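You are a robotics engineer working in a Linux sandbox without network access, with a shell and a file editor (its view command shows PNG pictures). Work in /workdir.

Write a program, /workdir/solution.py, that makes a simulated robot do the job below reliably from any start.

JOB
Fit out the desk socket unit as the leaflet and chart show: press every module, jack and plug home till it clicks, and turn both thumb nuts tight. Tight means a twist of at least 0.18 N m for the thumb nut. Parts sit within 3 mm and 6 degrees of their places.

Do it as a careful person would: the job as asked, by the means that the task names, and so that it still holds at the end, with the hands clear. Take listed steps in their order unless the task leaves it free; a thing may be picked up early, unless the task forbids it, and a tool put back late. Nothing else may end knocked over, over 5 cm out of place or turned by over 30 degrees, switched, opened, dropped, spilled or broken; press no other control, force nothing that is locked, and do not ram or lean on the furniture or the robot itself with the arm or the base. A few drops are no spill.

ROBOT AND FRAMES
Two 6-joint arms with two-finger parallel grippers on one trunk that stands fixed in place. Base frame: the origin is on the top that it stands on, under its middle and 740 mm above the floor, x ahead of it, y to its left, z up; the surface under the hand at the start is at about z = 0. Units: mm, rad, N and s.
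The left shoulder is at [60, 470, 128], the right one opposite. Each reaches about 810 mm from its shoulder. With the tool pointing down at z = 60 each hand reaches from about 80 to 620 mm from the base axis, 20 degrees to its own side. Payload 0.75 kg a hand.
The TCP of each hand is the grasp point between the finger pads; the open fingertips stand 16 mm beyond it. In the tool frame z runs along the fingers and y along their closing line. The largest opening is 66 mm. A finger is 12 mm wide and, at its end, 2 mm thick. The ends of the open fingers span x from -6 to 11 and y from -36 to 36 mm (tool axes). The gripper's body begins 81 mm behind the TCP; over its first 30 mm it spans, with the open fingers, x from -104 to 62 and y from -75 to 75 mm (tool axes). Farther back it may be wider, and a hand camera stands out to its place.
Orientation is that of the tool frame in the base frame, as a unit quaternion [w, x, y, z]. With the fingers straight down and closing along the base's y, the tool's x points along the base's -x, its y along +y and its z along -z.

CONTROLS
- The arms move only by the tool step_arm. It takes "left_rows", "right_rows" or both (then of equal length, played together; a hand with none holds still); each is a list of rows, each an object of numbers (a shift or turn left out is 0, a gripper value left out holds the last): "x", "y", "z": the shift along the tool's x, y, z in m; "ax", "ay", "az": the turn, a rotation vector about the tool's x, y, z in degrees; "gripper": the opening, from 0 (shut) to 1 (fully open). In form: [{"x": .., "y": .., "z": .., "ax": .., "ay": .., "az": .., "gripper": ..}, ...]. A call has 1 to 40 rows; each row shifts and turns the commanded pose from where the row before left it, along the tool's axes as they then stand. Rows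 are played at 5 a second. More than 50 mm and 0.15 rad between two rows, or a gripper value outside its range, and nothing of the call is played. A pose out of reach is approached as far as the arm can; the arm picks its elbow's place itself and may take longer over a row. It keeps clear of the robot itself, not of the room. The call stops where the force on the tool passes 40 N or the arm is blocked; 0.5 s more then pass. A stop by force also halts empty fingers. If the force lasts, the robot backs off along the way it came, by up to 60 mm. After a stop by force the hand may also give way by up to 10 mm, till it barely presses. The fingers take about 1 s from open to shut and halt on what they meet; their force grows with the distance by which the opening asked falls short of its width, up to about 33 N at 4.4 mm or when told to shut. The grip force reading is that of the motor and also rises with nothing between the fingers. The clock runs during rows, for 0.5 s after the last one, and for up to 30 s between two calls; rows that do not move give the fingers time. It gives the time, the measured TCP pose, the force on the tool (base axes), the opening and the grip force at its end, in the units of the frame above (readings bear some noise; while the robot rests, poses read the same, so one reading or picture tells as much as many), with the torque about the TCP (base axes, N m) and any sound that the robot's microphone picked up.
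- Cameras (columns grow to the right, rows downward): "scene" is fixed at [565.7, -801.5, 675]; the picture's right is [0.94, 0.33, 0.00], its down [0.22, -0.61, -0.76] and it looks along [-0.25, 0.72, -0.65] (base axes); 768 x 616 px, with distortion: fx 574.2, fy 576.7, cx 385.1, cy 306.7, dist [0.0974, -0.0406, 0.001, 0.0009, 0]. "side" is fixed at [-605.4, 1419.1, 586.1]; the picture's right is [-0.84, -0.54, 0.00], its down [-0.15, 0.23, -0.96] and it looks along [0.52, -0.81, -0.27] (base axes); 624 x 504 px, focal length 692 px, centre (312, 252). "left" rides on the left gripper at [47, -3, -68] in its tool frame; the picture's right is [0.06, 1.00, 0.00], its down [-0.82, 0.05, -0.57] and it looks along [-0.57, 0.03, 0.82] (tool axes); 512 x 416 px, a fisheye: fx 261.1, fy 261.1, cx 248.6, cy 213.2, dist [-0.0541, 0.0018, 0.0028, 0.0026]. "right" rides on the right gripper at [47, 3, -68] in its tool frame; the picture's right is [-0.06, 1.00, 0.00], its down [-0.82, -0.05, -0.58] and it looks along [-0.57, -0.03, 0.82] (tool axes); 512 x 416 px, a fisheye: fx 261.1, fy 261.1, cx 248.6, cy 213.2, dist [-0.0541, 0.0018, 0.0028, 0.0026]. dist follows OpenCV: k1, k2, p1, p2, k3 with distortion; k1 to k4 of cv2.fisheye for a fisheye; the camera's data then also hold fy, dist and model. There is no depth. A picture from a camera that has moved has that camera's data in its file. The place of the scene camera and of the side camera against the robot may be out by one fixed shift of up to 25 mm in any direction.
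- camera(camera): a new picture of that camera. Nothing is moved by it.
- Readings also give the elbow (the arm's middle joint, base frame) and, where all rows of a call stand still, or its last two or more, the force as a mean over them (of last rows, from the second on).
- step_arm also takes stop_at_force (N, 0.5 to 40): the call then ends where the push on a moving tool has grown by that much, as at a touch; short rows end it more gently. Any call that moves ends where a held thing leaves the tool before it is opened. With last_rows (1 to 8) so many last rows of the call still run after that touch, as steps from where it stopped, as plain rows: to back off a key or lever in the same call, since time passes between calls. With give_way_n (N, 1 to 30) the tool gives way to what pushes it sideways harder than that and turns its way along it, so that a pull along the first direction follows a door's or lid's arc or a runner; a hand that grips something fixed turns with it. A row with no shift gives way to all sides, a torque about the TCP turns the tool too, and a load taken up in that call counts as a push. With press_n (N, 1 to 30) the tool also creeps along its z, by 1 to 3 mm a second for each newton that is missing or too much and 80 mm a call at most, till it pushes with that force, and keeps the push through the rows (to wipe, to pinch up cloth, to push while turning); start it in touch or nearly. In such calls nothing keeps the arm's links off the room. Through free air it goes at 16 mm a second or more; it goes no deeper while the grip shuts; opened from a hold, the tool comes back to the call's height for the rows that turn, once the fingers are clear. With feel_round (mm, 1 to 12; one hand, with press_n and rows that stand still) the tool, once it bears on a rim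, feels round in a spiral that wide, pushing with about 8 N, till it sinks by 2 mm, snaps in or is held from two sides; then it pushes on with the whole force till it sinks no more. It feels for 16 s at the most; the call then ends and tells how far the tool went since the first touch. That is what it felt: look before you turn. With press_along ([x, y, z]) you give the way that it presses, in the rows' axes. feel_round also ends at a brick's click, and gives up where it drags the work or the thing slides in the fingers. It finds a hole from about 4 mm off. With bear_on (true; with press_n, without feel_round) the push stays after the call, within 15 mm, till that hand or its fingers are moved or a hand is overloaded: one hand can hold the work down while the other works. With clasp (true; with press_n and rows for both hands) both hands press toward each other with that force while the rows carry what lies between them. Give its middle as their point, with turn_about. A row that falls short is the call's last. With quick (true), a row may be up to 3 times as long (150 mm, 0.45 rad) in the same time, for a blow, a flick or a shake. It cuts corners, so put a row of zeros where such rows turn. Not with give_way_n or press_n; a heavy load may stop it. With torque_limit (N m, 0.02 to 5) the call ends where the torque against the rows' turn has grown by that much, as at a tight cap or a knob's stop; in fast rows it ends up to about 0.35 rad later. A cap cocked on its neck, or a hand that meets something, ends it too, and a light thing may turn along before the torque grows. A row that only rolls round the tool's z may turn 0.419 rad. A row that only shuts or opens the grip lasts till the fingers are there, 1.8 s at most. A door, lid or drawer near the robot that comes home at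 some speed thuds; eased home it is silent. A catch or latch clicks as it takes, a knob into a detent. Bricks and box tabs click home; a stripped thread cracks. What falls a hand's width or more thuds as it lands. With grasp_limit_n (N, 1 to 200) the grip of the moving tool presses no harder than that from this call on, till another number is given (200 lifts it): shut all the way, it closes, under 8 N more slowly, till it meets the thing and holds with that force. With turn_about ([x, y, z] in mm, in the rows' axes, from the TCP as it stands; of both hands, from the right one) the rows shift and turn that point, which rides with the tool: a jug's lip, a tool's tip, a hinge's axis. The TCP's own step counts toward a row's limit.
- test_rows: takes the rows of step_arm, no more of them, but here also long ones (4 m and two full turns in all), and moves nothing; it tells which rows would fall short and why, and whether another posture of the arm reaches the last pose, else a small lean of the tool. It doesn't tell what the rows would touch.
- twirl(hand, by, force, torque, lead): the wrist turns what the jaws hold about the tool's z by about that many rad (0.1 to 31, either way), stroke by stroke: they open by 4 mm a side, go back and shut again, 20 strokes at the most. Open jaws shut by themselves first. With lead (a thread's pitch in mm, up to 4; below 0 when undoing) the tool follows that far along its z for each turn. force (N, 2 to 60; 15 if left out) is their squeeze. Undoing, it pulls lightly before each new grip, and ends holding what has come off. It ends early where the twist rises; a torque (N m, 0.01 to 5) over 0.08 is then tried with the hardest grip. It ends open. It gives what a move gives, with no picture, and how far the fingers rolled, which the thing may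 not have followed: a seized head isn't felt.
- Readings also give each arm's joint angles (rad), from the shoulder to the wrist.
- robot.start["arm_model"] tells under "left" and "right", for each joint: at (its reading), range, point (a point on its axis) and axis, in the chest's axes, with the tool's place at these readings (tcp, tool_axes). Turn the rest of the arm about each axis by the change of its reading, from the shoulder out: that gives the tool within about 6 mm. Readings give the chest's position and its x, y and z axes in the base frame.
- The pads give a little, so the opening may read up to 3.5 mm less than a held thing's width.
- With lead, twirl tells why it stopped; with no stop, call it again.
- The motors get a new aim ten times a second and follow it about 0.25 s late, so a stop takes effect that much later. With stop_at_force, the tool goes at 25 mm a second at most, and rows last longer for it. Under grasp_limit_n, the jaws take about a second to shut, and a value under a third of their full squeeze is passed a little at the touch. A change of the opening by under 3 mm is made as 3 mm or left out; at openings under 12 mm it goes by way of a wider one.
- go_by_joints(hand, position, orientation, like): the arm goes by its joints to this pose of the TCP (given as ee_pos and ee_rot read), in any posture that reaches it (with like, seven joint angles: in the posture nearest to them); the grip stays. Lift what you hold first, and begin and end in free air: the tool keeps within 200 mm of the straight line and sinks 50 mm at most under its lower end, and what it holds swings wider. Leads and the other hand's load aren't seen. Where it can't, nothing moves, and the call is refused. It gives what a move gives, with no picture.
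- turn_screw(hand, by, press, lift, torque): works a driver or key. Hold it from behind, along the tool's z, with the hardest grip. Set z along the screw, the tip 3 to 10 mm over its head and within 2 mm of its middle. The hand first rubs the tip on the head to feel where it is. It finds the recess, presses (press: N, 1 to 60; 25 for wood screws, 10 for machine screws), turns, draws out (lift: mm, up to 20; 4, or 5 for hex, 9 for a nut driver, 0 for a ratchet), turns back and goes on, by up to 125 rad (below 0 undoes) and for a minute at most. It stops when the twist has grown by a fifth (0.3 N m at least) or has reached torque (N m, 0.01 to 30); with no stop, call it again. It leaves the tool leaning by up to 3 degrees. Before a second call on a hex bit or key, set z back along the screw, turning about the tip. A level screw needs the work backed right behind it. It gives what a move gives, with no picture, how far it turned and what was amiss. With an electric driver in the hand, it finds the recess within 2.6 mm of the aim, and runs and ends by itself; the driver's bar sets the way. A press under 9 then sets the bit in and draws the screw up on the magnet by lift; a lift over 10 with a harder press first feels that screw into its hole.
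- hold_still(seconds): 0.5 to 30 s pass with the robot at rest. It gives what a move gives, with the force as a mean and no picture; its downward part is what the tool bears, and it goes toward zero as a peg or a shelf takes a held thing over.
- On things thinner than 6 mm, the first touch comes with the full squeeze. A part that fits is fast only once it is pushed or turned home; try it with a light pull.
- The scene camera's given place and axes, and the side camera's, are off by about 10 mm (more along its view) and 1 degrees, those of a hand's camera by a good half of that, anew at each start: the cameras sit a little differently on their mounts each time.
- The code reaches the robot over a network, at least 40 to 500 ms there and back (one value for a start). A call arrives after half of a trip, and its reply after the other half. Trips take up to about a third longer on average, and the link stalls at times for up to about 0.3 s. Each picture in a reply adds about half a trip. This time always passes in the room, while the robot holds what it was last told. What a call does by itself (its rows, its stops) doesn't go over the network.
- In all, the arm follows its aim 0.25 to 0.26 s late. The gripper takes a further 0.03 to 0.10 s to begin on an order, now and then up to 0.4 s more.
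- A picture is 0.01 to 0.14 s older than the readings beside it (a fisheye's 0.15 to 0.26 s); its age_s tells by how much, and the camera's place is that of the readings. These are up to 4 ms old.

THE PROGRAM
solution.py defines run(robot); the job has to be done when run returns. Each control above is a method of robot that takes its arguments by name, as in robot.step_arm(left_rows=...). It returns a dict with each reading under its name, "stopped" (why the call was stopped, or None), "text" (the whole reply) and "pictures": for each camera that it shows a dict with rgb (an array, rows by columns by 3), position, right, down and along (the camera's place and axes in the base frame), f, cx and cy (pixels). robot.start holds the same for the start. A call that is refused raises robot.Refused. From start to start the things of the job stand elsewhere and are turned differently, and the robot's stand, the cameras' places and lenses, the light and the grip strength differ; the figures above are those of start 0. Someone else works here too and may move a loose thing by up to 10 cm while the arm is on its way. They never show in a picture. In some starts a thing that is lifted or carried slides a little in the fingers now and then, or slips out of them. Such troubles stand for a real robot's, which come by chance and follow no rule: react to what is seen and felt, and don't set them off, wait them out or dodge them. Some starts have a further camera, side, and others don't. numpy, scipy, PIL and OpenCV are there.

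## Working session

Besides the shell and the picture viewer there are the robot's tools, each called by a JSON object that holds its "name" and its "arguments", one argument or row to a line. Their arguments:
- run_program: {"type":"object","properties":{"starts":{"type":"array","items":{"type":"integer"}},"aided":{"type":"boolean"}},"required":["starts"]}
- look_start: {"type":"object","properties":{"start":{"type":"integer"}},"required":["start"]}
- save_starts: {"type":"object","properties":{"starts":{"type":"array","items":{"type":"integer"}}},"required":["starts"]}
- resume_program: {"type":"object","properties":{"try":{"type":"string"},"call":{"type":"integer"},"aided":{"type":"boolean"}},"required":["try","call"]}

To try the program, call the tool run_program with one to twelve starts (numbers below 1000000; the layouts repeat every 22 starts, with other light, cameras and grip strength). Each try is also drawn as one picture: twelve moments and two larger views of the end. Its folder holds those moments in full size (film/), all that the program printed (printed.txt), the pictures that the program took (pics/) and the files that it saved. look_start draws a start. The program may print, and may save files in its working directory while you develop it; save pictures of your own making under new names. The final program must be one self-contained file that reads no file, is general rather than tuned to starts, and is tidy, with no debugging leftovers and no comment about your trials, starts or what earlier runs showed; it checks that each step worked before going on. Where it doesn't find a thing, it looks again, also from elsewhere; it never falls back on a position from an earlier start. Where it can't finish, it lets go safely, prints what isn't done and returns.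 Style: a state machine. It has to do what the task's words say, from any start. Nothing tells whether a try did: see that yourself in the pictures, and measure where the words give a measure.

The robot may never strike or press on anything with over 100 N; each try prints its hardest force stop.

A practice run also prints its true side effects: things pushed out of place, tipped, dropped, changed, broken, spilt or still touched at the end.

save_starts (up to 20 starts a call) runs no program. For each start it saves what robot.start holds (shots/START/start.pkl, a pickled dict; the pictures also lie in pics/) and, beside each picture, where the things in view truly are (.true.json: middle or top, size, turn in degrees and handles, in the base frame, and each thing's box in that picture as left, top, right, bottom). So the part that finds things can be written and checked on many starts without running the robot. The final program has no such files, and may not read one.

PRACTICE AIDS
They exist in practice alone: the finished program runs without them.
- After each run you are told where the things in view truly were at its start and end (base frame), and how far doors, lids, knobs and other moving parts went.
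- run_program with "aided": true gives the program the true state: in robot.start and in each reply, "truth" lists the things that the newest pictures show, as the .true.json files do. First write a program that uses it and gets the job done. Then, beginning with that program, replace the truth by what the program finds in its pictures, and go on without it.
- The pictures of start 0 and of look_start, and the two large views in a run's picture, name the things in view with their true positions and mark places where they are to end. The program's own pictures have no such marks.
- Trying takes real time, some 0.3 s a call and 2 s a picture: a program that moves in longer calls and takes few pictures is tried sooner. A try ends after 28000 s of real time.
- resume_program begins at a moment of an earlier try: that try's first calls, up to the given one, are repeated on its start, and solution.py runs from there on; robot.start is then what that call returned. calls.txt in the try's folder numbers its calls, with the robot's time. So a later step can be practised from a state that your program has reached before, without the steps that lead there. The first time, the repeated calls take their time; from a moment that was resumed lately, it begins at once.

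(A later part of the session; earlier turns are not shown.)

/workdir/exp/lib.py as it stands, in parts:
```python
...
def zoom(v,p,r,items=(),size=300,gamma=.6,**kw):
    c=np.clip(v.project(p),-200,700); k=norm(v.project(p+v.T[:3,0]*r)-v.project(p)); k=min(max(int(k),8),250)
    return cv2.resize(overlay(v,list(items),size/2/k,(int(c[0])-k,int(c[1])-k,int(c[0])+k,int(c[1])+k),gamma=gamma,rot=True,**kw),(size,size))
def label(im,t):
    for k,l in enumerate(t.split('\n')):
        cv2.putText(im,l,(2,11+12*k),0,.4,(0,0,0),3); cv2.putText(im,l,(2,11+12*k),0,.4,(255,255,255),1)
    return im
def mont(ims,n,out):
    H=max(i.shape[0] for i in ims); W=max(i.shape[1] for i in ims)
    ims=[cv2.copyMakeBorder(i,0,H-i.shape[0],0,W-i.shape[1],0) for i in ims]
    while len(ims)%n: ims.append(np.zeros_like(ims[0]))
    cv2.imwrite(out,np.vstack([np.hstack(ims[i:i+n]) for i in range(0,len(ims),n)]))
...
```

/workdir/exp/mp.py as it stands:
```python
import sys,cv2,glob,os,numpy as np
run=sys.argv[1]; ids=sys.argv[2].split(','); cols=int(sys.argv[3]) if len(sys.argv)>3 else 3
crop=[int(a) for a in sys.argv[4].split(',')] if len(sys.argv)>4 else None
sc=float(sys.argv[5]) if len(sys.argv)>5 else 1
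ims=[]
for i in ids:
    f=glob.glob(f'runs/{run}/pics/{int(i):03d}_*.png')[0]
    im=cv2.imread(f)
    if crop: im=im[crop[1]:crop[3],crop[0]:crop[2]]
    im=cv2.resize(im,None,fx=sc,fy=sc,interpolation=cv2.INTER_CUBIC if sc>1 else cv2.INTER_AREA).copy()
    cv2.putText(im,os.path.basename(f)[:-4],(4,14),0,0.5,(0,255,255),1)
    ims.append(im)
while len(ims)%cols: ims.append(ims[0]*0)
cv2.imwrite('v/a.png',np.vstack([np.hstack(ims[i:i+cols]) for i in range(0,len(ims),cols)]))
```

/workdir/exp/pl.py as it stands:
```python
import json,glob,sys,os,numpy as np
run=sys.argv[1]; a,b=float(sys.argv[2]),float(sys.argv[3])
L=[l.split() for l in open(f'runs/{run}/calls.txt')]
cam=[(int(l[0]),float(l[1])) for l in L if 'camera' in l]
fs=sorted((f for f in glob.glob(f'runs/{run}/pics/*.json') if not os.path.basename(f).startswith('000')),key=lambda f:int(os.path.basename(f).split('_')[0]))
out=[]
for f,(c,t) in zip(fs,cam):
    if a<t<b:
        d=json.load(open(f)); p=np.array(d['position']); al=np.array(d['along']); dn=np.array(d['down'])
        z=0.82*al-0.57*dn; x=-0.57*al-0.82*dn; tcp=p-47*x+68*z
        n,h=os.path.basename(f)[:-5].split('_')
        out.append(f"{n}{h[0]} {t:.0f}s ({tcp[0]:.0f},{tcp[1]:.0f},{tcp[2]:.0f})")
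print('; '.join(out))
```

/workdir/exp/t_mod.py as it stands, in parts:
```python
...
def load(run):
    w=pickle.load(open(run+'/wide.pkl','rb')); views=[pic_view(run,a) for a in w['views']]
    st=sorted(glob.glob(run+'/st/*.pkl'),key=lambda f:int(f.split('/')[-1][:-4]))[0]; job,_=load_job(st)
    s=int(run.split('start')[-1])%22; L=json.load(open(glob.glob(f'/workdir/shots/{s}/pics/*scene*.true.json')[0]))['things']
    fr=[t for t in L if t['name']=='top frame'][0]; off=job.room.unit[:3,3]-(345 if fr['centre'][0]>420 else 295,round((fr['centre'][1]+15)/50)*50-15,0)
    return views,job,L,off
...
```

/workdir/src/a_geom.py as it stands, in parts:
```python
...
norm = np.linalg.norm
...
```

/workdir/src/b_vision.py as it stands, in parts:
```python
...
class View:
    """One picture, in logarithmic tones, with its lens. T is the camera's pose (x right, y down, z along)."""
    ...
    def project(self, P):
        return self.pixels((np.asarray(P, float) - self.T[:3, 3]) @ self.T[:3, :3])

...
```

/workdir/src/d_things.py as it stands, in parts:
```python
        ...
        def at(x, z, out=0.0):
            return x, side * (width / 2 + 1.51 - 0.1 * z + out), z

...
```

{"name": "run_program", "arguments": {
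  "starts": [112,113,114,115,116,117,118,119,120,121,122,123]
}}

```text
start 112: the program ran to its end; ended at 2668 s after 1095 calls; force stops 1, the hardest at 40 N; side effects: none; picture: runs/043_start112/film.png
truly, at the start (base frame, mm): top frame middle [445.0, -65.0, 17.0], turned -90.0 degrees; switch module middle [453.0, -329.0, 24.0], turned 98.0 degrees; socket module middle [128.0, -15.0, 21.0], turned 114.0 degrees; socket module middle [388.0, -411.0, 21.0], turned 61.0 degrees; charging module middle [375.0, 389.0, 21.0], turned 123.0 degrees; jack carrier middle [131.0, -112.0, 21.0], turned 145.0 degrees; jack carrier middle [280.0, 206.0, 21.0], turned -116.0 degrees; blank module middle [372.0, 241.0, 21.0], turned -116.0 degrees; network jack middle [413.0, 170.0, 9.0], turned 171.0 degrees; video jack middle [472.0, 182.0, 9.0], turned 157.0 degrees; network jack middle [89.0, 203.0, 9.0], turned 144.0 degrees; audio jack middle [208.0, 276.0, 9.0], turned 131.0 degrees; memory stick middle [235.0, -45.0, 40.0], turned -90.0 degrees; receiver dongle middle [400.0, -340.0, 4.0], turned -178.0 degrees; video dongle middle [235.0, -145.0, 50.0], turned -90.0 degrees; phone charger middle [282.0, -15.0, 23.0], turned 90.0 degrees
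truly, at the end (base frame, mm): top frame middle [391.0, -62.0, 26.0], turned -90.0 degrees; switch module middle [345.0, 79.0, 32.0], turned -90.0 degrees; socket module middle [345.0, 31.0, 29.0], turned -90.0 degrees; socket module middle [345.0, -17.0, 29.0], turned 90.0 degrees; charging module middle [345.0, -65.0, 29.0], turned -90.0 degrees; jack carrier middle [345.0, -113.0, 29.0], turned -90.0 degrees; jack carrier middle [345.0, -161.0, 29.0], turned -90.0 degrees; blank module middle [345.0, -209.0, 29.0], turned 0.0 degrees; network jack middle [357.0, -161.0, 47.0], turned 90.0 degrees; video jack middle [357.0, -113.0, 47.0], turned 90.0 degrees; network jack middle [334.0, -161.0, 47.0], turned 90.0 degrees; audio jack middle [334.0, -113.0, 47.0], turned -90.0 degrees; memory stick middle [236.0, -44.0, 40.0], turned -90.0 degrees; receiver dongle middle [400.0, -340.0, 4.0], turned -178.0 degrees; video dongle middle [235.0, -145.0, 50.0], turned -90.0 degrees; phone charger middle [283.0, -38.0, 18.0], turned -178.0 degrees
2000 s, take yellow jack: the fingers did not shut on it as they should
2027 s, take yellow jack: the fingers did not shut on it as they should
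2292 s, set_down yellow jack: a move was cut short: stopped in row 14 (left hand): the force on the tool passed its limit at 40 N (the readings are from after the stop); the commanded pose is now the measured one
2343 s, take yellow jack: the fingers were held up
2419 s, take_frame top frame: the frame is no longer there
2488 s, take_frame top frame: the frame is no longer there
Not done: top frame, left thumb nut, right thumb nut, safety plug, charger, receiver, memory stick, video dongle

start 113: the program ran to its end; ended at 2644 s after 1155 calls; force stops 0; side effects: none; picture: runs/043_start113/film.png
truly, at the start (base frame, mm): top frame middle [445.0, -65.0, 17.0], turned -90.0 degrees; switch module middle [369.0, -565.0, 24.0], turned -47.0 degrees; socket module middle [465.0, 399.0, 21.0], turned 112.0 degrees; socket module middle [307.0, -375.0, 21.0], turned 132.0 degrees; charging module middle [260.0, 279.0, 21.0], turned -81.0 degrees; jack carrier middle [77.0, -275.0, 21.0], turned -177.0 degrees; jack carrier middle [357.0, 282.0, 21.0], turned -20.0 degrees; blank module middle [391.0, 399.0, 21.0], turned 88.0 degrees; network jack middle [308.0, 189.0, 9.0], turned 78.0 degrees; video jack middle [136.0, -102.0, 9.0], turned 175.0 degrees; network jack middle [482.0, 193.0, 9.0], turned 168.0 degrees; audio jack middle [418.0, 200.0, 9.0], turned -78.0 degrees; memory stick middle [235.0, -45.0, 40.0], turned -90.0 degrees; receiver dongle middle [158.0, 216.0, 4.0], turned -26.0 degrees; video dongle middle [235.0, -145.0, 50.0], turned -90.0 degrees; phone charger middle [292.0, 26.0, 12.0], turned -7.0 degrees
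truly, at the end (base frame, mm): top frame middle [345.0, -65.0, 43.0], turned -90.0 degrees; switch module middle [345.0, 79.0, 32.0], turned -90.0 degrees; socket module middle [345.0, 31.0, 29.0], turned 90.0 degrees; socket module middle [345.0, -17.0, 29.0], turned 90.0 degrees; charging module middle [345.0, -65.0, 29.0], turned -90.0 degrees; jack carrier middle [345.0, -113.0, 29.0], turned -90.0 degrees; jack carrier middle [345.0, -161.0, 29.0], turned -90.0 degrees; blank module middle [345.0, -209.0, 29.0], turned -90.0 degrees; network jack middle [357.0, -161.0, 47.0], turned 90.0 degrees; video jack middle [357.0, -113.0, 47.0], turned -90.0 degrees; network jack middle [334.0, -161.0, 47.0], turned -90.0 degrees; audio jack middle [334.0, -113.0, 47.0], turned -90.0 degrees; memory stick middle [356.0, -65.0, 66.0], turned 91.0 degrees; receiver dongle middle [333.0, -65.0, 57.0], turned 91.0 degrees; video dongle middle [356.0, -113.0, 87.0], turned 90.0 degrees; phone charger middle [345.0, 30.0, 63.0], turned -90.0 degrees
540 s, insert blank module: it does not go in
596 s, insert blank module: it does not go in
1805 s, insert left thumb nut: it does not go in
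1844 s, insert left thumb nut: it does not go in
Every part has clicked home and both thumb nuts are tight.

start 114: the program ran to its end; ended at 2831 s after 1170 calls; force stops 0; side effects: none; picture: runs/043_start114/film.png
truly, at the start (base frame, mm): top frame middle [395.0, 35.0, 17.0], turned -90.0 degrees; switch module middle [94.0, -28.0, 24.0], turned 169.0 degrees; socket module middle [263.0, 332.0, 21.0], turned -46.0 degrees; socket module middle [53.0, -294.0, 21.0], turned -121.0 degrees; charging module middle [103.0, 174.0, 21.0], turned 13.0 degrees; jack carrier middle [224.0, -127.0, 21.0], turned -178.0 degrees; jack carrier middle [83.0, 323.0, 21.0], turned 105.0 degrees; blank module middle [340.0, 434.0, 21.0], turned -66.0 degrees; network jack middle [345.0, 362.0, 9.0], turned 125.0 degrees; video jack middle [295.0, 266.0, 11.0], turned 176.0 degrees; network jack middle [393.0, 288.0, 9.0], turned -106.0 degrees; audio jack middle [113.0, -129.0, 9.0], turned -170.0 degrees; memory stick middle [185.0, 55.0, 40.0], turned -90.0 degrees; receiver dongle middle [220.0, -292.0, 4.0], turned 131.0 degrees; video dongle middle [185.0, -45.0, 50.0], turned -90.0 degrees; phone charger middle [239.0, -20.0, 12.0], turned 173.0 degrees
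truly, at the end (base frame, mm): top frame middle [295.0, 35.0, 43.0], turned -90.0 degrees; switch module middle [295.0, 179.0, 32.0], turned 90.0 degrees; socket module middle [295.0, 131.0, 29.0], turned -90.0 degrees; socket module middle [295.0, 83.0, 29.0], turned 90.0 degrees; charging module middle [295.0, 35.0, 29.0], turned -90.0 degrees; jack carrier middle [295.0, -13.0, 29.0], turned -90.0 degrees; jack carrier middle [295.0, -61.0, 29.0], turned -90.0 degrees; blank module middle [295.0, -109.0, 29.0], turned 90.0 degrees; network jack middle [307.0, -61.0, 47.0], turned 90.0 degrees; video jack middle [307.0, -13.0, 47.0], turned 90.0 degrees; network jack middle [284.0, -61.0, 47.0], turned 90.0 degrees; audio jack middle [284.0, -13.0, 47.0], turned -90.0 degrees; memory stick middle [307.0, 35.0, 66.0], turned 93.0 degrees; receiver dongle middle [283.0, 35.0, 57.0], turned 90.0 degrees; video dongle middle [306.0, -14.0, 87.0], turned 90.0 degrees; phone charger middle [295.0, 132.0, 63.0], turned 90.0 degrees
443 s, insert white carrier: it does not go in
558 s, insert white carrier: it does not go in
873 s, insert switch: it does not go in
939 s, insert switch: it does not go in
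Every part has clicked home and both thumb nuts are tight.

start 115: the program ran to its end; ended at 3123 s after 1345 calls; force stops 0; side effects: none; picture: runs/043_start115/film.png
truly, at the start (base frame, mm): top frame middle [395.0, 35.0, 17.0], turned -90.0 degrees; switch module middle [107.0, -59.0, 24.0], turned -38.0 degrees; socket module middle [13.0, 163.0, 21.0], turned 82.0 degrees; socket module middle [409.0, -355.0, 21.0], turned -34.0 degrees; charging module middle [395.0, 394.0, 21.0], turned 170.0 degrees; jack carrier middle [119.0, -283.0, 21.0], turned 68.0 degrees; jack carrier middle [293.0, 310.0, 21.0], turned -118.0 degrees; blank module middle [388.0, 300.0, 21.0], turned 1.0 degrees; network jack middle [442.0, 82.0, 9.0], turned 88.0 degrees; video jack middle [52.0, 67.0, 9.0], turned 55.0 degrees; network jack middle [120.0, 168.0, 9.0], turned 24.0 degrees; audio jack middle [286.0, 78.0, 13.0], turned -178.0 degrees; memory stick middle [185.0, 55.0, 40.0], turned -90.0 degrees; receiver dongle middle [159.0, 338.0, 4.0], turned 138.0 degrees; video dongle middle [185.0, -45.0, 50.0], turned -90.0 degrees; phone charger middle [344.0, -300.0, 12.0], turned -179.0 degrees
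truly, at the end (base frame, mm): top frame middle [295.0, 35.0, 43.0], turned -90.0 degrees; switch module middle [295.0, 179.0, 32.0], turned -90.0 degrees; socket module middle [295.0, 131.0, 29.0], turned -90.0 degrees; socket module middle [295.0, 83.0, 29.0], turned 90.0 degrees; charging module middle [295.0, 35.0, 29.0], turned -90.0 degrees; jack carrier middle [295.0, -13.0, 29.0], turned -90.0 degrees; jack carrier middle [295.0, -61.0, 29.0], turned -90.0 degrees; blank module middle [295.0, -109.0, 29.0], turned 90.0 degrees; network jack middle [307.0, -61.0, 47.0], turned -89.0 degrees; video jack middle [307.0, -13.0, 47.0], turned -90.0 degrees; network jack middle [284.0, -61.0, 47.0], turned 90.0 degrees; audio jack middle [284.0, -13.0, 47.0], turned -90.0 degrees; memory stick middle [307.0, 35.0, 66.0], turned 91.0 degrees; receiver dongle middle [283.0, 35.0, 57.0], turned 90.0 degrees; video dongle middle [306.0, -13.0, 87.0], turned 90.0 degrees; phone charger middle [295.0, 132.0, 63.0], turned -90.0 degrees
925 s, approach purple jack: no clear way
2720 s, insert charger: it does not go in
Every part has clicked home and both thumb nuts are tight.

start 116: the program ran to its end; ended at 3186 s after 1276 calls; force stops 0; side effects: none; picture: runs/043_start116/film.png
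truly, at the start (base frame, mm): top frame middle [443.0, -15.0, 17.0], turned -91.0 degrees; switch module middle [239.0, -367.0, 24.0], turned -1.0 degrees; socket module middle [289.0, 299.0, 21.0], turned 139.0 degrees; socket module middle [325.0, -336.0, 21.0], turned -90.0 degrees; charging module middle [161.0, 350.0, 21.0], turned 110.0 degrees; jack carrier middle [339.0, -518.0, 21.0], turned 12.0 degrees; jack carrier middle [284.0, -20.0, 21.0], turned -171.0 degrees; blank module middle [255.0, 451.0, 21.0], turned 122.0 degrees; network jack middle [425.0, 234.0, 9.0], turned 96.0 degrees; video jack middle [180.0, -14.0, 9.0], turned -1.0 degrees; network jack middle [286.0, -90.0, 9.0], turned -21.0 degrees; audio jack middle [429.0, 401.0, 9.0], turned -51.0 degrees; memory stick middle [235.0, 5.0, 40.0], turned -90.0 degrees; receiver dongle middle [386.0, -30.0, 4.0], turned 180.0 degrees; video dongle middle [235.0, -95.0, 50.0], turned -90.0 degrees; phone charger middle [404.0, -346.0, 12.0], turned -25.0 degrees
truly, at the end (base frame, mm): top frame middle [345.0, -15.0, 43.0], turned -90.0 degrees; switch module middle [345.0, 129.0, 32.0], turned -90.0 degrees; socket module middle [345.0, 81.0, 29.0], turned 90.0 degrees; socket module middle [345.0, 33.0, 29.0], turned 90.0 degrees; charging module middle [345.0, -15.0, 29.0], turned -90.0 degrees; jack carrier middle [345.0, -63.0, 29.0], turned -90.0 degrees; jack carrier middle [345.0, -111.0, 29.0], turned -90.0 degrees; blank module middle [345.0, -159.0, 29.0], turned 0.0 degrees; network jack middle [356.0, -111.0, 47.0], turned 90.0 degrees; video jack middle [357.0, -63.0, 47.0], turned 90.0 degrees; network jack middle [334.0, -111.0, 47.0], turned 90.0 degrees; audio jack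 middle [334.0, -63.0, 47.0], turned 90.0 degrees; memory stick middle [357.0, -14.0, 66.0], turned 89.0 degrees; receiver dongle middle [333.0, -15.0, 57.0], turned -91.0 degrees; video dongle middle [357.0, -63.0, 87.0], turned -89.0 degrees; phone charger middle [345.0, 81.0, 63.0], turned -90.0 degrees
636 s, insert switch: it does not go in
1305 s, insert memory stick: it does not go in
1393 s, insert memory stick: it does not go in
2613 s, insert charger: it does not go in
Every part has clicked home and both thumb nuts are tight.

start 117: the program ran to its end; ended at 2316 s after 1091 calls; force stops 0; side effects: none; picture: runs/043_start117/film.png
truly, at the start (base frame, mm): top frame middle [445.0, -65.0, 17.0], turned -90.0 degrees; switch module middle [131.0, -194.0, 24.0], turned 153.0 degrees; socket module middle [234.0, 404.0, 21.0], turned -168.0 degrees; socket module middle [8.0, -253.0, 21.0], turned 103.0 degrees; charging module middle [350.0, 312.0, 21.0], turned 45.0 degrees; jack carrier middle [227.0, -514.0, 21.0], turned -14.0 degrees; jack carrier middle [323.0, 201.0, 21.0], turned -155.0 degrees; blank module middle [212.0, 300.0, 21.0], turned -124.0 degrees; network jack middle [480.0, 203.0, 9.0], turned 21.0 degrees; video jack middle [287.0, -200.0, 9.0], turned -24.0 degrees; network jack middle [427.0, 193.0, 9.0], turned 73.0 degrees; audio jack middle [126.0, 184.0, 9.0], turned 47.0 degrees; memory stick middle [235.0, -45.0, 40.0], turned -90.0 degrees; receiver dongle middle [392.0, -311.0, 4.0], turned 129.0 degrees; video dongle middle [235.0, -145.0, 50.0], turned -90.0 degrees; phone charger middle [342.0, -312.0, 13.0], turned -167.0 degrees
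truly, at the end (base frame, mm): top frame middle [345.0, -64.0, 43.0], turned -90.0 degrees; switch module middle [345.0, 79.0, 32.0], turned 90.0 degrees; socket module middle [345.0, 31.0, 29.0], turned -90.0 degrees; socket module middle [345.0, -17.0, 29.0], turned -90.0 degrees; charging module middle [345.0, -65.0, 29.0], turned -90.0 degrees; jack carrier middle [345.0, -113.0, 29.0], turned -90.0 degrees; jack carrier middle [345.0, -161.0, 29.0], turned -90.0 degrees; blank module middle [345.0, -209.0, 29.0], turned 0.0 degrees; network jack middle [357.0, -161.0, 47.0], turned 90.0 degrees; video jack middle [357.0, -113.0, 47.0], turned -89.0 degrees; network jack middle [334.0, -161.0, 47.0], turned 91.0 degrees; audio jack middle [334.0, -113.0, 47.0], turned -90.0 degrees; memory stick middle [357.0, -65.0, 66.0], turned 92.0 degrees; receiver dongle middle [333.0, -65.0, 57.0], turned -90.0 degrees; video dongle middle [357.0, -112.0, 87.0], turned 91.0 degrees; phone charger middle [345.0, 32.0, 63.0], turned -90.0 degrees
467 s, insert charging module: it does not go in
701 s, take switch: a thing left the fingers
1289 s, insert yellow jack: it does not go in
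Every part has clicked home and both thumb nuts are tight.

start 118: the program ran to its end; ended at 2430 s after 1123 calls; force stops 0; side effects: none; picture: runs/043_start118/film.png
truly, at the start (base frame, mm): top frame middle [445.0, -15.0, 17.0], turned -90.0 degrees; switch module middle [275.0, -157.0, 24.0], turned 1.0 degrees; socket module middle [345.0, 360.0, 21.0], turned 113.0 degrees; socket module middle [249.0, -357.0, 21.0], turned 165.0 degrees; charging module middle [153.0, 53.0, 21.0], turned 88.0 degrees; jack carrier middle [225.0, -442.0, 21.0], turned 94.0 degrees; jack carrier middle [123.0, 205.0, 21.0], turned 145.0 degrees; blank module middle [191.0, 339.0, 21.0], turned 161.0 degrees; network jack middle [283.0, -3.0, 9.0], turned 32.0 degrees; video jack middle [133.0, -32.0, 9.0], turned -136.0 degrees; network jack middle [334.0, 251.0, 9.0], turned 94.0 degrees; audio jack middle [205.0, 274.0, 9.0], turned -113.0 degrees; memory stick middle [235.0, 5.0, 40.0], turned -90.0 degrees; receiver dongle middle [132.0, -314.0, 4.0], turned 138.0 degrees; video dongle middle [235.0, -95.0, 50.0], turned -90.0 degrees; phone charger middle [321.0, -397.0, 12.0], turned -173.0 degrees
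truly, at the end (base frame, mm): top frame middle [345.0, -15.0, 43.0], turned -90.0 degrees; switch module middle [345.0, 129.0, 32.0], turned -90.0 degrees; socket module middle [345.0, 81.0, 29.0], turned 90.0 degrees; socket module middle [345.0, 33.0, 29.0], turned 90.0 degrees; charging module middle [345.0, -15.0, 29.0], turned -89.0 degrees; jack carrier middle [345.0, -63.0, 29.0], turned -90.0 degrees; jack carrier middle [345.0, -111.0, 29.0], turned -90.0 degrees; blank module middle [345.0, -159.0, 29.0], turned 90.0 degrees; network jack middle [357.0, -111.0, 47.0], turned -91.0 degrees; video jack middle [357.0, -63.0, 47.0], turned 91.0 degrees; network jack middle [334.0, -111.0, 47.0], turned 90.0 degrees; audio jack middle [334.0, -63.0, 47.0], turned 90.0 degrees; memory stick middle [356.0, -15.0, 66.0], turned 92.0 degrees; receiver dongle middle [334.0, -15.0, 57.0], turned -90.0 degrees; video dongle middle [356.0, -63.0, 87.0], turned -89.0 degrees; phone charger middle [345.0, 81.0, 63.0], turned 90.0 degrees
579 s, insert switch: it does not go in
681 s, take yellow jack: the fingers did not shut on it as they should
1719 s, insert right thumb nut: it does not go in
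1761 s, insert right thumb nut: it does not go in
1837 s, insert right thumb nut: it does not go in
Every part has clicked home and both thumb nuts are tight.

start 119: the program ran to its end; ended at 2248 s after 1068 calls; force stops 0; side effects: none; picture: runs/043_start119/film.png
truly, at the start (base frame, mm): top frame middle [445.0, -15.0, 17.0], turned -90.0 degrees; switch module middle [500.0, -368.0, 24.0], turned -7.0 degrees; socket module middle [426.0, 461.0, 21.0], turned -61.0 degrees; socket module middle [467.0, -270.0, 21.0], turned 98.0 degrees; charging module middle [286.0, 314.0, 21.0], turned 149.0 degrees; jack carrier middle [387.0, -425.0, 21.0], turned -179.0 degrees; jack carrier middle [142.0, 159.0, 21.0], turned -179.0 degrees; blank module middle [430.0, 344.0, 21.0], turned -114.0 degrees; network jack middle [136.0, 95.0, 9.0], turned -122.0 degrees; video jack middle [206.0, 367.0, 9.0], turned 13.0 degrees; network jack middle [155.0, -175.0, 9.0], turned -14.0 degrees; audio jack middle [379.0, 252.0, 9.0], turned -45.0 degrees; memory stick middle [235.0, 5.0, 40.0], turned -90.0 degrees; receiver dongle middle [195.0, 21.0, 4.0], turned -114.0 degrees; video dongle middle [235.0, -95.0, 50.0], turned -90.0 degrees; phone charger middle [126.0, -286.0, 12.0], turned -135.0 degrees
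truly, at the end (base frame, mm): top frame middle [345.0, -16.0, 43.0], turned -90.0 degrees; switch module middle [345.0, 129.0, 32.0], turned 90.0 degrees; socket module middle [345.0, 81.0, 29.0], turned -90.0 degrees; socket module middle [345.0, 33.0, 29.0], turned 90.0 degrees; charging module middle [345.0, -15.0, 29.0], turned -90.0 degrees; jack carrier middle [345.0, -63.0, 29.0], turned -90.0 degrees; jack carrier middle [345.0, -111.0, 29.0], turned -90.0 degrees; blank module middle [345.0, -159.0, 29.0], turned -180.0 degrees; network jack middle [356.0, -111.0, 47.0], turned 90.0 degrees; video jack middle [357.0, -63.0, 47.0], turned -90.0 degrees; network jack middle [334.0, -111.0, 47.0], turned -90.0 degrees; audio jack middle [334.0, -63.0, 47.0], turned 90.0 degrees; memory stick middle [357.0, -15.0, 66.0], turned -88.0 degrees; receiver dongle middle [334.0, -15.0, 57.0], turned -90.0 degrees; video dongle middle [356.0, -63.0, 87.0], turned 89.0 degrees; phone charger middle [345.0, 81.0, 63.0], turned -90.0 degrees
Every part has clicked home and both thumb nuts are tight.

start 120: the program ran to its end; ended at 1734 s after 581 calls; force stops 0; side effects: none; picture: runs/043_start120/film.png
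truly, at the start (base frame, mm): top frame middle [395.0, -65.0, 17.0], turned -90.0 degrees; switch module middle [62.0, -233.0, 24.0], turned 56.0 degrees; socket module middle [408.0, 209.0, 21.0], turned 161.0 degrees; socket module middle [347.0, -420.0, 21.0], turned -12.0 degrees; charging module middle [307.0, 323.0, 21.0], turned 120.0 degrees; jack carrier middle [257.0, -449.0, 21.0], turned -79.0 degrees; jack carrier middle [189.0, 330.0, 21.0], turned 130.0 degrees; blank module middle [18.0, 114.0, 21.0], turned -28.0 degrees; network jack middle [287.0, 217.0, 9.0], turned 86.0 degrees; video jack middle [231.0, 90.0, 9.0], turned -86.0 degrees; network jack middle [230.0, 37.0, 9.0], turned -86.0 degrees; audio jack middle [239.0, -44.0, 9.0], turned 158.0 degrees; memory stick middle [185.0, -45.0, 40.0], turned -90.0 degrees; receiver dongle middle [452.0, -221.0, 4.0], turned -121.0 degrees; video dongle middle [185.0, -145.0, 50.0], turned -90.0 degrees; phone charger middle [371.0, -339.0, 12.0], turned -90.0 degrees
truly, at the end (base frame, mm): top frame middle [395.0, -65.0, 17.0], turned -90.0 degrees; switch module middle [295.0, 79.0, 32.0], turned 90.0 degrees; socket module middle [295.0, 31.0, 29.0], turned 90.0 degrees; socket module middle [295.0, -17.0, 29.0], turned 90.0 degrees; charging module middle [295.0, -65.0, 29.0], turned -90.0 degrees; jack carrier middle [295.0, -113.0, 29.0], turned -90.0 degrees; jack carrier middle [295.0, -161.0, 29.0], turned -90.0 degrees; blank module middle [41.0, 62.0, 23.0], turned -17.0 degrees; network jack middle [287.0, 217.0, 9.0], turned 86.0 degrees; video jack middle [231.0, 90.0, 9.0], turned -86.0 degrees; network jack middle [230.0, 37.0, 9.0], turned -86.0 degrees; audio jack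 middle [239.0, -44.0, 9.0], turned 158.0 degrees; memory stick middle [185.0, -45.0, 40.0], turned -90.0 degrees; receiver dongle middle [452.0, -221.0, 4.0], turned -121.0 degrees; video dongle middle [185.0, -145.0, 50.0], turned -90.0 degrees; phone charger middle [371.0, -339.0, 12.0], turned -90.0 degrees
175 s, take blank module: a thing left the fingers
970 s, insert white socket: it does not go in
1034 s, insert white socket: it does not go in
1101 s, insert white socket: it does not go in
1366 s, insert white carrier: it does not go in
Not done: blank module, purple jack, green jack, yellow jack, orange jack, top frame, left thumb nut, right thumb nut, safety plug, charger, receiver, memory stick, video dongle

start 121: the program ran to its end; ended at 2527 s after 1122 calls; force stops 0; side effects: none; picture: runs/043_start121/film.png
truly, at the start (base frame, mm): top frame middle [445.0, -15.0, 17.0], turned -90.0 degrees; switch module middle [222.0, -453.0, 24.0], turned -139.0 degrees; socket module middle [316.0, 254.0, 21.0], turned -40.0 degrees; socket module middle [508.0, -473.0, 21.0], turned 46.0 degrees; charging module middle [350.0, 330.0, 21.0], turned -98.0 degrees; jack carrier middle [336.0, -360.0, 21.0], turned 59.0 degrees; jack carrier middle [35.0, 183.0, 21.0], turned -27.0 degrees; blank module middle [471.0, 460.0, 21.0], turned -71.0 degrees; network jack middle [434.0, 322.0, 9.0], turned 81.0 degrees; video jack middle [292.0, 69.0, 9.0], turned -104.0 degrees; network jack middle [96.0, 343.0, 9.0], turned 152.0 degrees; audio jack middle [488.0, 237.0, 9.0], turned -172.0 degrees; memory stick middle [235.0, 5.0, 40.0], turned -90.0 degrees; receiver dongle middle [390.0, -49.0, 4.0], turned -19.0 degrees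; video dongle middle [235.0, -95.0, 50.0], turned -90.0 degrees; phone charger middle [140.0, 67.0, 12.0], turned -67.0 degrees
truly, at the end (base frame, mm): top frame middle [345.0, -15.0, 43.0], turned -90.0 degrees; switch module middle [345.0, 129.0, 32.0], turned 90.0 degrees; socket module middle [345.0, 81.0, 29.0], turned -90.0 degrees; socket module middle [345.0, 33.0, 29.0], turned 90.0 degrees; charging module middle [345.0, -15.0, 29.0], turned -90.0 degrees; jack carrier middle [345.0, -63.0, 29.0], turned -90.0 degrees; jack carrier middle [345.0, -111.0, 29.0], turned -90.0 degrees; blank module middle [345.0, -159.0, 29.0], turned 0.0 degrees; network jack middle [357.0, -111.0, 47.0], turned 90.0 degrees; video jack middle [357.0, -63.0, 47.0], turned 90.0 degrees; network jack middle [334.0, -111.0, 47.0], turned 90.0 degrees; audio jack middle [334.0, -63.0, 47.0], turned -90.0 degrees; memory stick middle [356.0, -15.0, 66.0], turned 88.0 degrees; receiver dongle middle [334.0, -15.0, 57.0], turned 91.0 degrees; video dongle middle [357.0, -63.0, 87.0], turned -89.0 degrees; phone charger middle [345.0, 81.0, 63.0], turned 90.0 degrees
Every part has clicked home and both thumb nuts are tight.

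start 122: the program ran to its end; ended at 2865 s after 1189 calls; force stops 0; side effects: none; picture: runs/043_start122/film.png
truly, at the start (base frame, mm): top frame middle [445.0, -15.0, 17.0], turned -90.0 degrees; switch module middle [85.0, -245.0, 24.0], turned 37.0 degrees; socket module middle [247.0, 336.0, 21.0], turned 156.0 degrees; socket module middle [226.0, -381.0, 21.0], turned -103.0 degrees; charging module middle [385.0, 340.0, 21.0], turned -156.0 degrees; jack carrier middle [371.0, -366.0, 21.0], turned -102.0 degrees; jack carrier middle [134.0, 214.0, 21.0], turned 94.0 degrees; blank module middle [456.0, 427.0, 21.0], turned 16.0 degrees; network jack middle [198.0, 93.0, 9.0], turned -28.0 degrees; video jack middle [140.0, 87.0, 9.0], turned -169.0 degrees; network jack middle [379.0, 250.0, 9.0], turned -50.0 degrees; audio jack middle [305.0, 185.0, 9.0], turned -9.0 degrees; memory stick middle [235.0, 5.0, 40.0], turned -90.0 degrees; receiver dongle middle [330.0, -247.0, 5.0], turned -42.0 degrees; video dongle middle [235.0, -95.0, 50.0], turned -90.0 degrees; phone charger middle [126.0, -73.0, 12.0], turned 123.0 degrees
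truly, at the end (base frame, mm): top frame middle [346.0, -14.0, 43.0], turned -90.0 degrees; switch module middle [345.0, 129.0, 32.0], turned -90.0 degrees; socket module middle [345.0, 81.0, 29.0], turned 90.0 degrees; socket module middle [345.0, 33.0, 29.0], turned 90.0 degrees; charging module middle [345.0, -15.0, 29.0], turned -90.0 degrees; jack carrier middle [345.0, -63.0, 29.0], turned -90.0 degrees; jack carrier middle [345.0, -111.0, 29.0], turned -90.0 degrees; blank module middle [345.0, -159.0, 29.0], turned 0.0 degrees; network jack middle [357.0, -111.0, 47.0], turned -90.0 degrees; video jack middle [357.0, -63.0, 47.0], turned 90.0 degrees; network jack middle [334.0, -111.0, 47.0], turned -90.0 degrees; audio jack middle [334.0, -63.0, 47.0], turned 90.0 degrees; memory stick middle [356.0, -15.0, 66.0], turned -92.0 degrees; receiver dongle middle [333.0, -15.0, 57.0], turned -91.0 degrees; video dongle middle [356.0, -64.0, 87.0], turned 90.0 degrees; phone charger middle [345.0, 81.0, 63.0], turned -90.0 degrees
453 s, insert red socket: a thing left the fingers
668 s, insert blank module: it does not go in
Every part has clicked home and both thumb nuts are tight.

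start 123: the program ran to its end; ended at 2523 s after 1131 calls; force stops 0; side effects: none; picture: runs/043_start123/film.png
truly, at the start (base frame, mm): top frame middle [445.0, -15.0, 17.0], turned -90.0 degrees; switch module middle [422.0, -379.0, 24.0], turned -48.0 degrees; socket module middle [396.0, 249.0, 21.0], turned -48.0 degrees; socket module middle [315.0, -316.0, 21.0], turned -137.0 degrees; charging module middle [42.0, 163.0, 21.0], turned -129.0 degrees; jack carrier middle [151.0, -194.0, 21.0], turned -169.0 degrees; jack carrier middle [236.0, 313.0, 21.0], turned -165.0 degrees; blank module middle [378.0, 457.0, 21.0], turned 36.0 degrees; network jack middle [249.0, 374.0, 9.0], turned 134.0 degrees; video jack middle [420.0, 338.0, 9.0], turned -65.0 degrees; network jack middle [159.0, -107.0, 9.0], turned -145.0 degrees; audio jack middle [299.0, 141.0, 9.0], turned 9.0 degrees; memory stick middle [235.0, 5.0, 40.0], turned -90.0 degrees; receiver dongle middle [372.0, -242.0, 4.0], turned -6.0 degrees; video dongle middle [235.0, -95.0, 50.0], turned -90.0 degrees; phone charger middle [85.0, -87.0, 12.0], turned 139.0 degrees
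truly, at the end (base frame, mm): top frame middle [346.0, -15.0, 43.0], turned -90.0 degrees; switch module middle [345.0, 129.0, 32.0], turned -90.0 degrees; socket module middle [345.0, 81.0, 29.0], turned -90.0 degrees; socket module middle [345.0, 33.0, 29.0], turned -90.0 degrees; charging module middle [345.0, -15.0, 29.0], turned -90.0 degrees; jack carrier middle [345.0, -63.0, 29.0], turned -90.0 degrees; jack carrier middle [345.0, -111.0, 29.0], turned -90.0 degrees; blank module middle [345.0, -159.0, 29.0], turned 90.0 degrees; network jack middle [357.0, -111.0, 47.0], turned -90.0 degrees; video jack middle [357.0, -63.0, 47.0], turned 90.0 degrees; network jack middle [334.0, -111.0, 47.0], turned 90.0 degrees; audio jack middle [334.0, -63.0, 47.0], turned -90.0 degrees; memory stick middle [357.0, -16.0, 66.0], turned 90.0 degrees; receiver dongle middle [333.0, -15.0, 57.0], turned -89.0 degrees; video dongle middle [356.0, -63.0, 87.0], turned -92.0 degrees; phone charger middle [345.0, 81.0, 63.0], turned -90.0 degrees
581 s, insert white carrier: it does not go in
2163 s, insert charger: it does not go in
Every part has clicked home and both thumb nuts are tight.
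```

```bash
cd /workdir; cp solution.py old/solution_GOOD_043.py; python exp/pl.py 043_start112 1850 2700; echo; python exp/pl.py 043_start120 140 420
```

```text
821r 1851s (361,-62,110); 826r 1859s (361,-63,153); 830r 1864s (238,-45,88); 834l 1873s (337,78,147); 835r 1873s (316,29,144); 840r 1883s (240,-44,84); 847r 1904s (241,-42,61); 852r 1914s (239,11,98); 855r 1917s (241,14,61); 860r 1925s (238,13,106); 864r 1931s (361,-111,103); 873r 1960s (359,-111,76); 876r 1965s (357,-112,106); 879r 1969s (359,-111,111); 888r 1983s (359,-111,108); 891r 1991s (233,106,97); 894r 1994s (232,107,65); 902r 2010s (239,99,124); 904r 2013s (249,-0,116); 906r 2018s (231,97,93); 909r 2020s (232,99,62); 917r 2034s (239,100,123); 919r 2036s (248,1,117); 922l 2048s (105,224,70); 925l 2051s (99,221,37); 929l 2058s (94,215,79); 931l 2062s (185,53,67); 940l 2077s (167,53,71); 943l 2080s (169,52,38); 947l 2087s (166,53,76); 949l 2096s (330,9,131); 951r 2100s (314,-26,226); 954r 2103s (324,-9,190); 955l 2103s (329,9,131); 962r 2114s (328,-2,172); 967r 2125s (333,-160,101); 975r 2154s (339,-163,101); 979l 2170s (202,265,75); 983l 2173s (202,266,39); 988l 2181s (200,270,81); 990l 2188s (330,12,129); 992r 2192s (312,-26,225); 995r 2195s (320,-13,187); 1002r 2206s (325,-5,168); 1007r 2217s (336,-111,100); 1016r 2239s (334,-113,100); 1019r 2243s (336,-111,111); 1027r 2256s (336,-112,108); 1031l 2267s (235,107,94); 1034l 2270s (237,104,61); 1039l 2278s (238,105,105); 1041l 2285s (283,0,85); 1051r 2303s (324,27,164); 1052l 2304s (325,75,129); 1055l 2316s (282,-2,85); 1064r 2338s (285,2,89); 1067r 2341s (278,1,55); 1072r 2356s (273,1,92); 1075r 2358s (273,3,54); 1080r 2367s (270,1,96); 1084r 2378s (364,-160,99); 1095r 2413s (361,-161,100); 1098l 2420s (445,96,71); 1104l 2431s (385,128,167); 1106l 2438s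 (373,-17,163); 1109r 2446s (408,-169,169); 1111r 2451s (397,-291,177); 1113l 2478s (348,62,96); 1116l 2481s (346,61,73); 1121r 2488s (349,-281,99); 1128l 2503s (385,137,171); 1130l 2511s (372,-17,163); 1133r 2519s (407,-173,170); 1135r 2524s (397,-292,179); 1139l 2555s (405,138,162); 1142l 2565s (375,-30,166); 1145r 2576s (407,-170,170); 1147r 2581s (398,-291,178); 1150l 2613s (407,140,164); 1153l 2623s (375,-29,165); 1156r 2634s (408,-170,169); 1158r 2639s (396,-292,178)

087l 165s (36,112,91); 091l 168s (29,113,56); 100l 185s (54,123,90); 103l 189s (128,117,97); 107r 205s (73,57,77); 109r 207s (73,57,76); 113l 227s (116,279,101); 117r 240s (110,-140,111); 120r 249s (267,19,111); 124l 267s (256,269,106); 127r 281s (380,17,75); 130r 291s (260,-63,115); 133l 299s (309,65,79); 136l 306s (302,-19,81); 139r 321s (287,-133,92); 142r 332s (103,-315,113); 145l 343s (437,34,105); 149r 356s (299,-237,90); 152l 369s (281,481,102); 156r 375s (261,-329,94); 158r 383s (453,-51,114); 162l 400s (443,224,102); 165l 412s (427,481,106)
```

View /workdir/runs/043_start112/film.png

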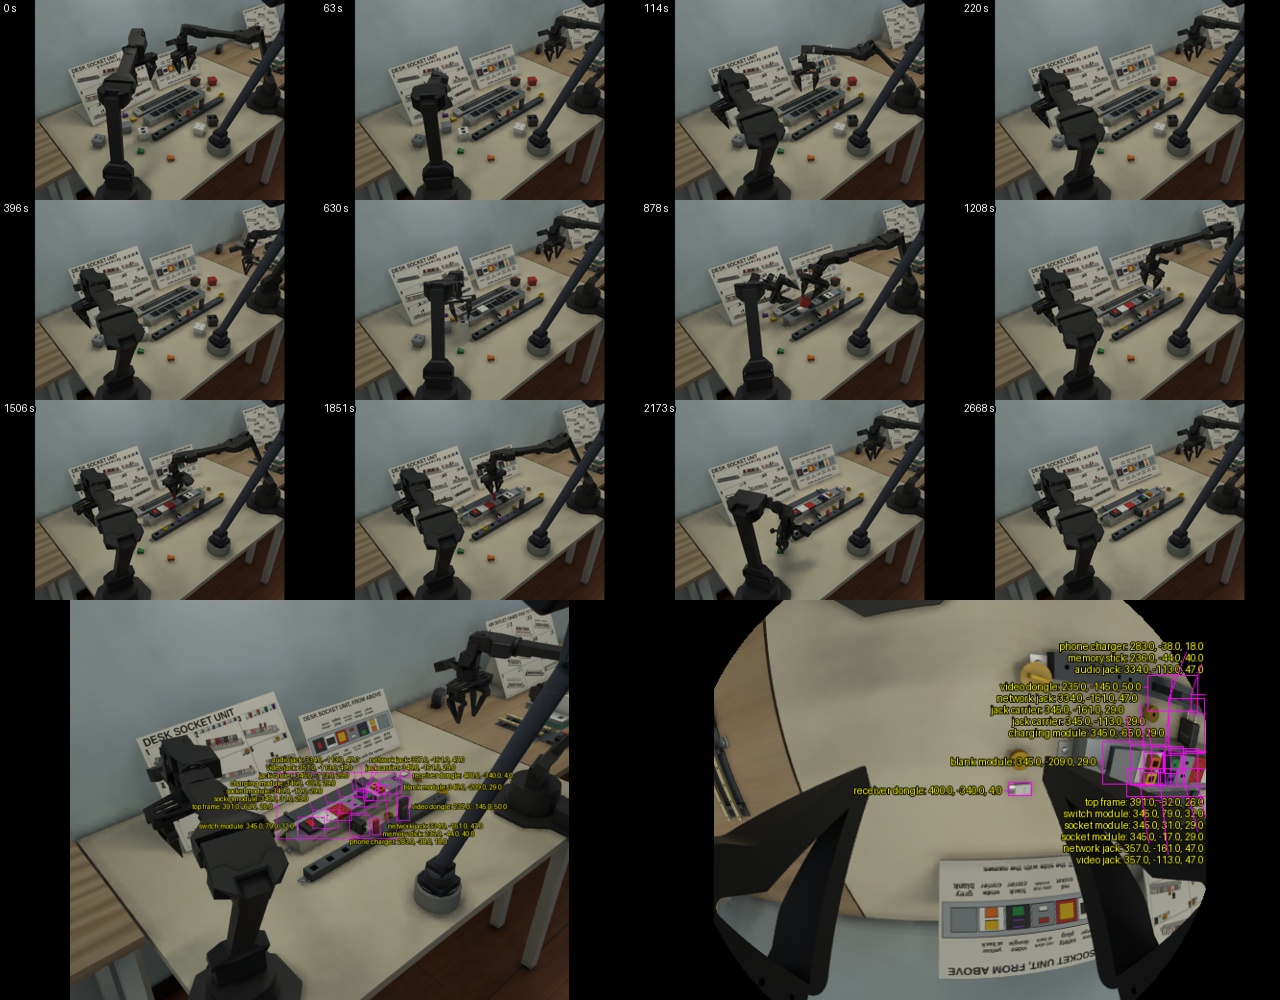

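```bash
cd /workdir; python exp/mp.py 043_start112 1041,1051,1064,1095,1098,1104,1106,1109,1113 3 0,0,512,416 0.8
```

```text
(no output)
```

View /workdir/v/a.png

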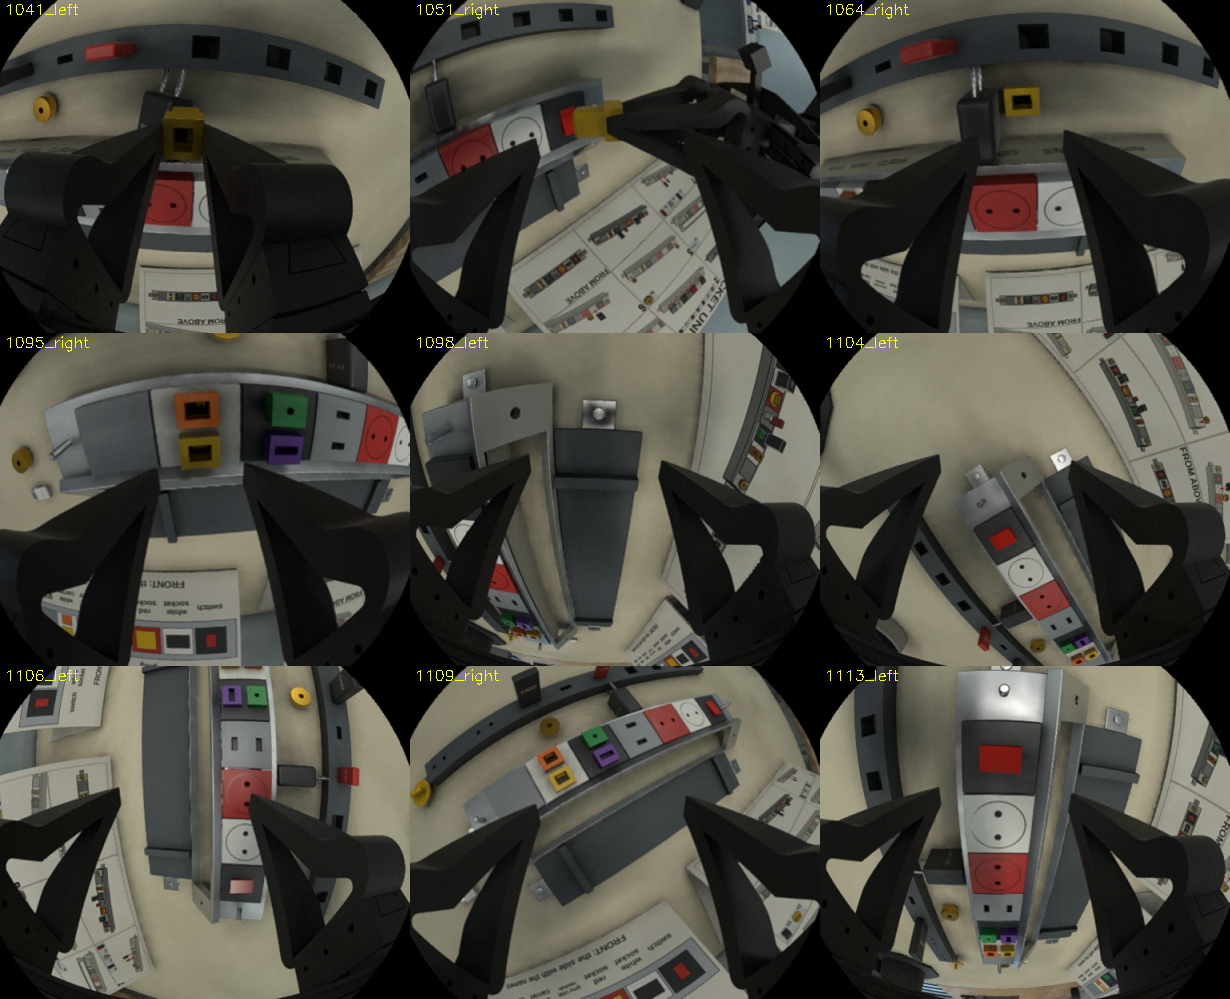

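```bash
cd /workdir; cat > exp/at.py <<'E'
# at.py RUN x,y,z radius t0 t1 count : crops round a point from raw pictures
from exp.lib import *
import json
run=sys.argv[1]; p=np.array(eval(sys.argv[2]),float); r=float(sys.argv[3]); a,b,n=float(sys.argv[4]),float(sys.argv[5]),int(sys.argv[6])
L=[l.split() for l in open(f'runs/{run}/calls.txt')]
cam=[float(l[1]) for l in L if 'camera' in l]
fs=sorted((f for f in glob.glob(f'runs/{run}/pics/*.json') if not os.path.basename(f).startswith('000')),key=lambda f:int(os.path.basename(f).split('_')[0]))
c=[]
for f,t in zip(fs,cam):
    if a<t<b:
        d=json.load(open(f)); d['rgb']=np.zeros((416,512,3),np.uint8); v=View(d); uv=v.project(p); dist=norm(v.T[:3,3]-p)
        if norm(uv-v.centre)<215 and dist<330 and (uv[1]<215 or abs(uv[0]-250)<45) and 15<uv[1]<400: c.append((t,f))
pick=[c[i] for i in sorted(set(np.linspace(0,len(c)-1,n).astype(int)))]
ims=[]
for t,f in pick:
    d=json.load(open(f)); d['rgb']=cv2.imread(f[:-5]+'.png')[:,:,::-1]; v=View(d)
    ims.append(label(zoom(v,p,r,size=int(sys.argv[7]) if len(sys.argv)>7 else 200,gamma=.8),'%s %.0fs'%(os.path.basename(f)[:-5],t)))
print(len(c)); mont(ims,6 if len(sys.argv)<8 else 1200//int(sys.argv[7]),'v/a.png')
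E
python exp/at.py 043_start112 430,-60,15 90 0 2400 24
```

```text
104
```

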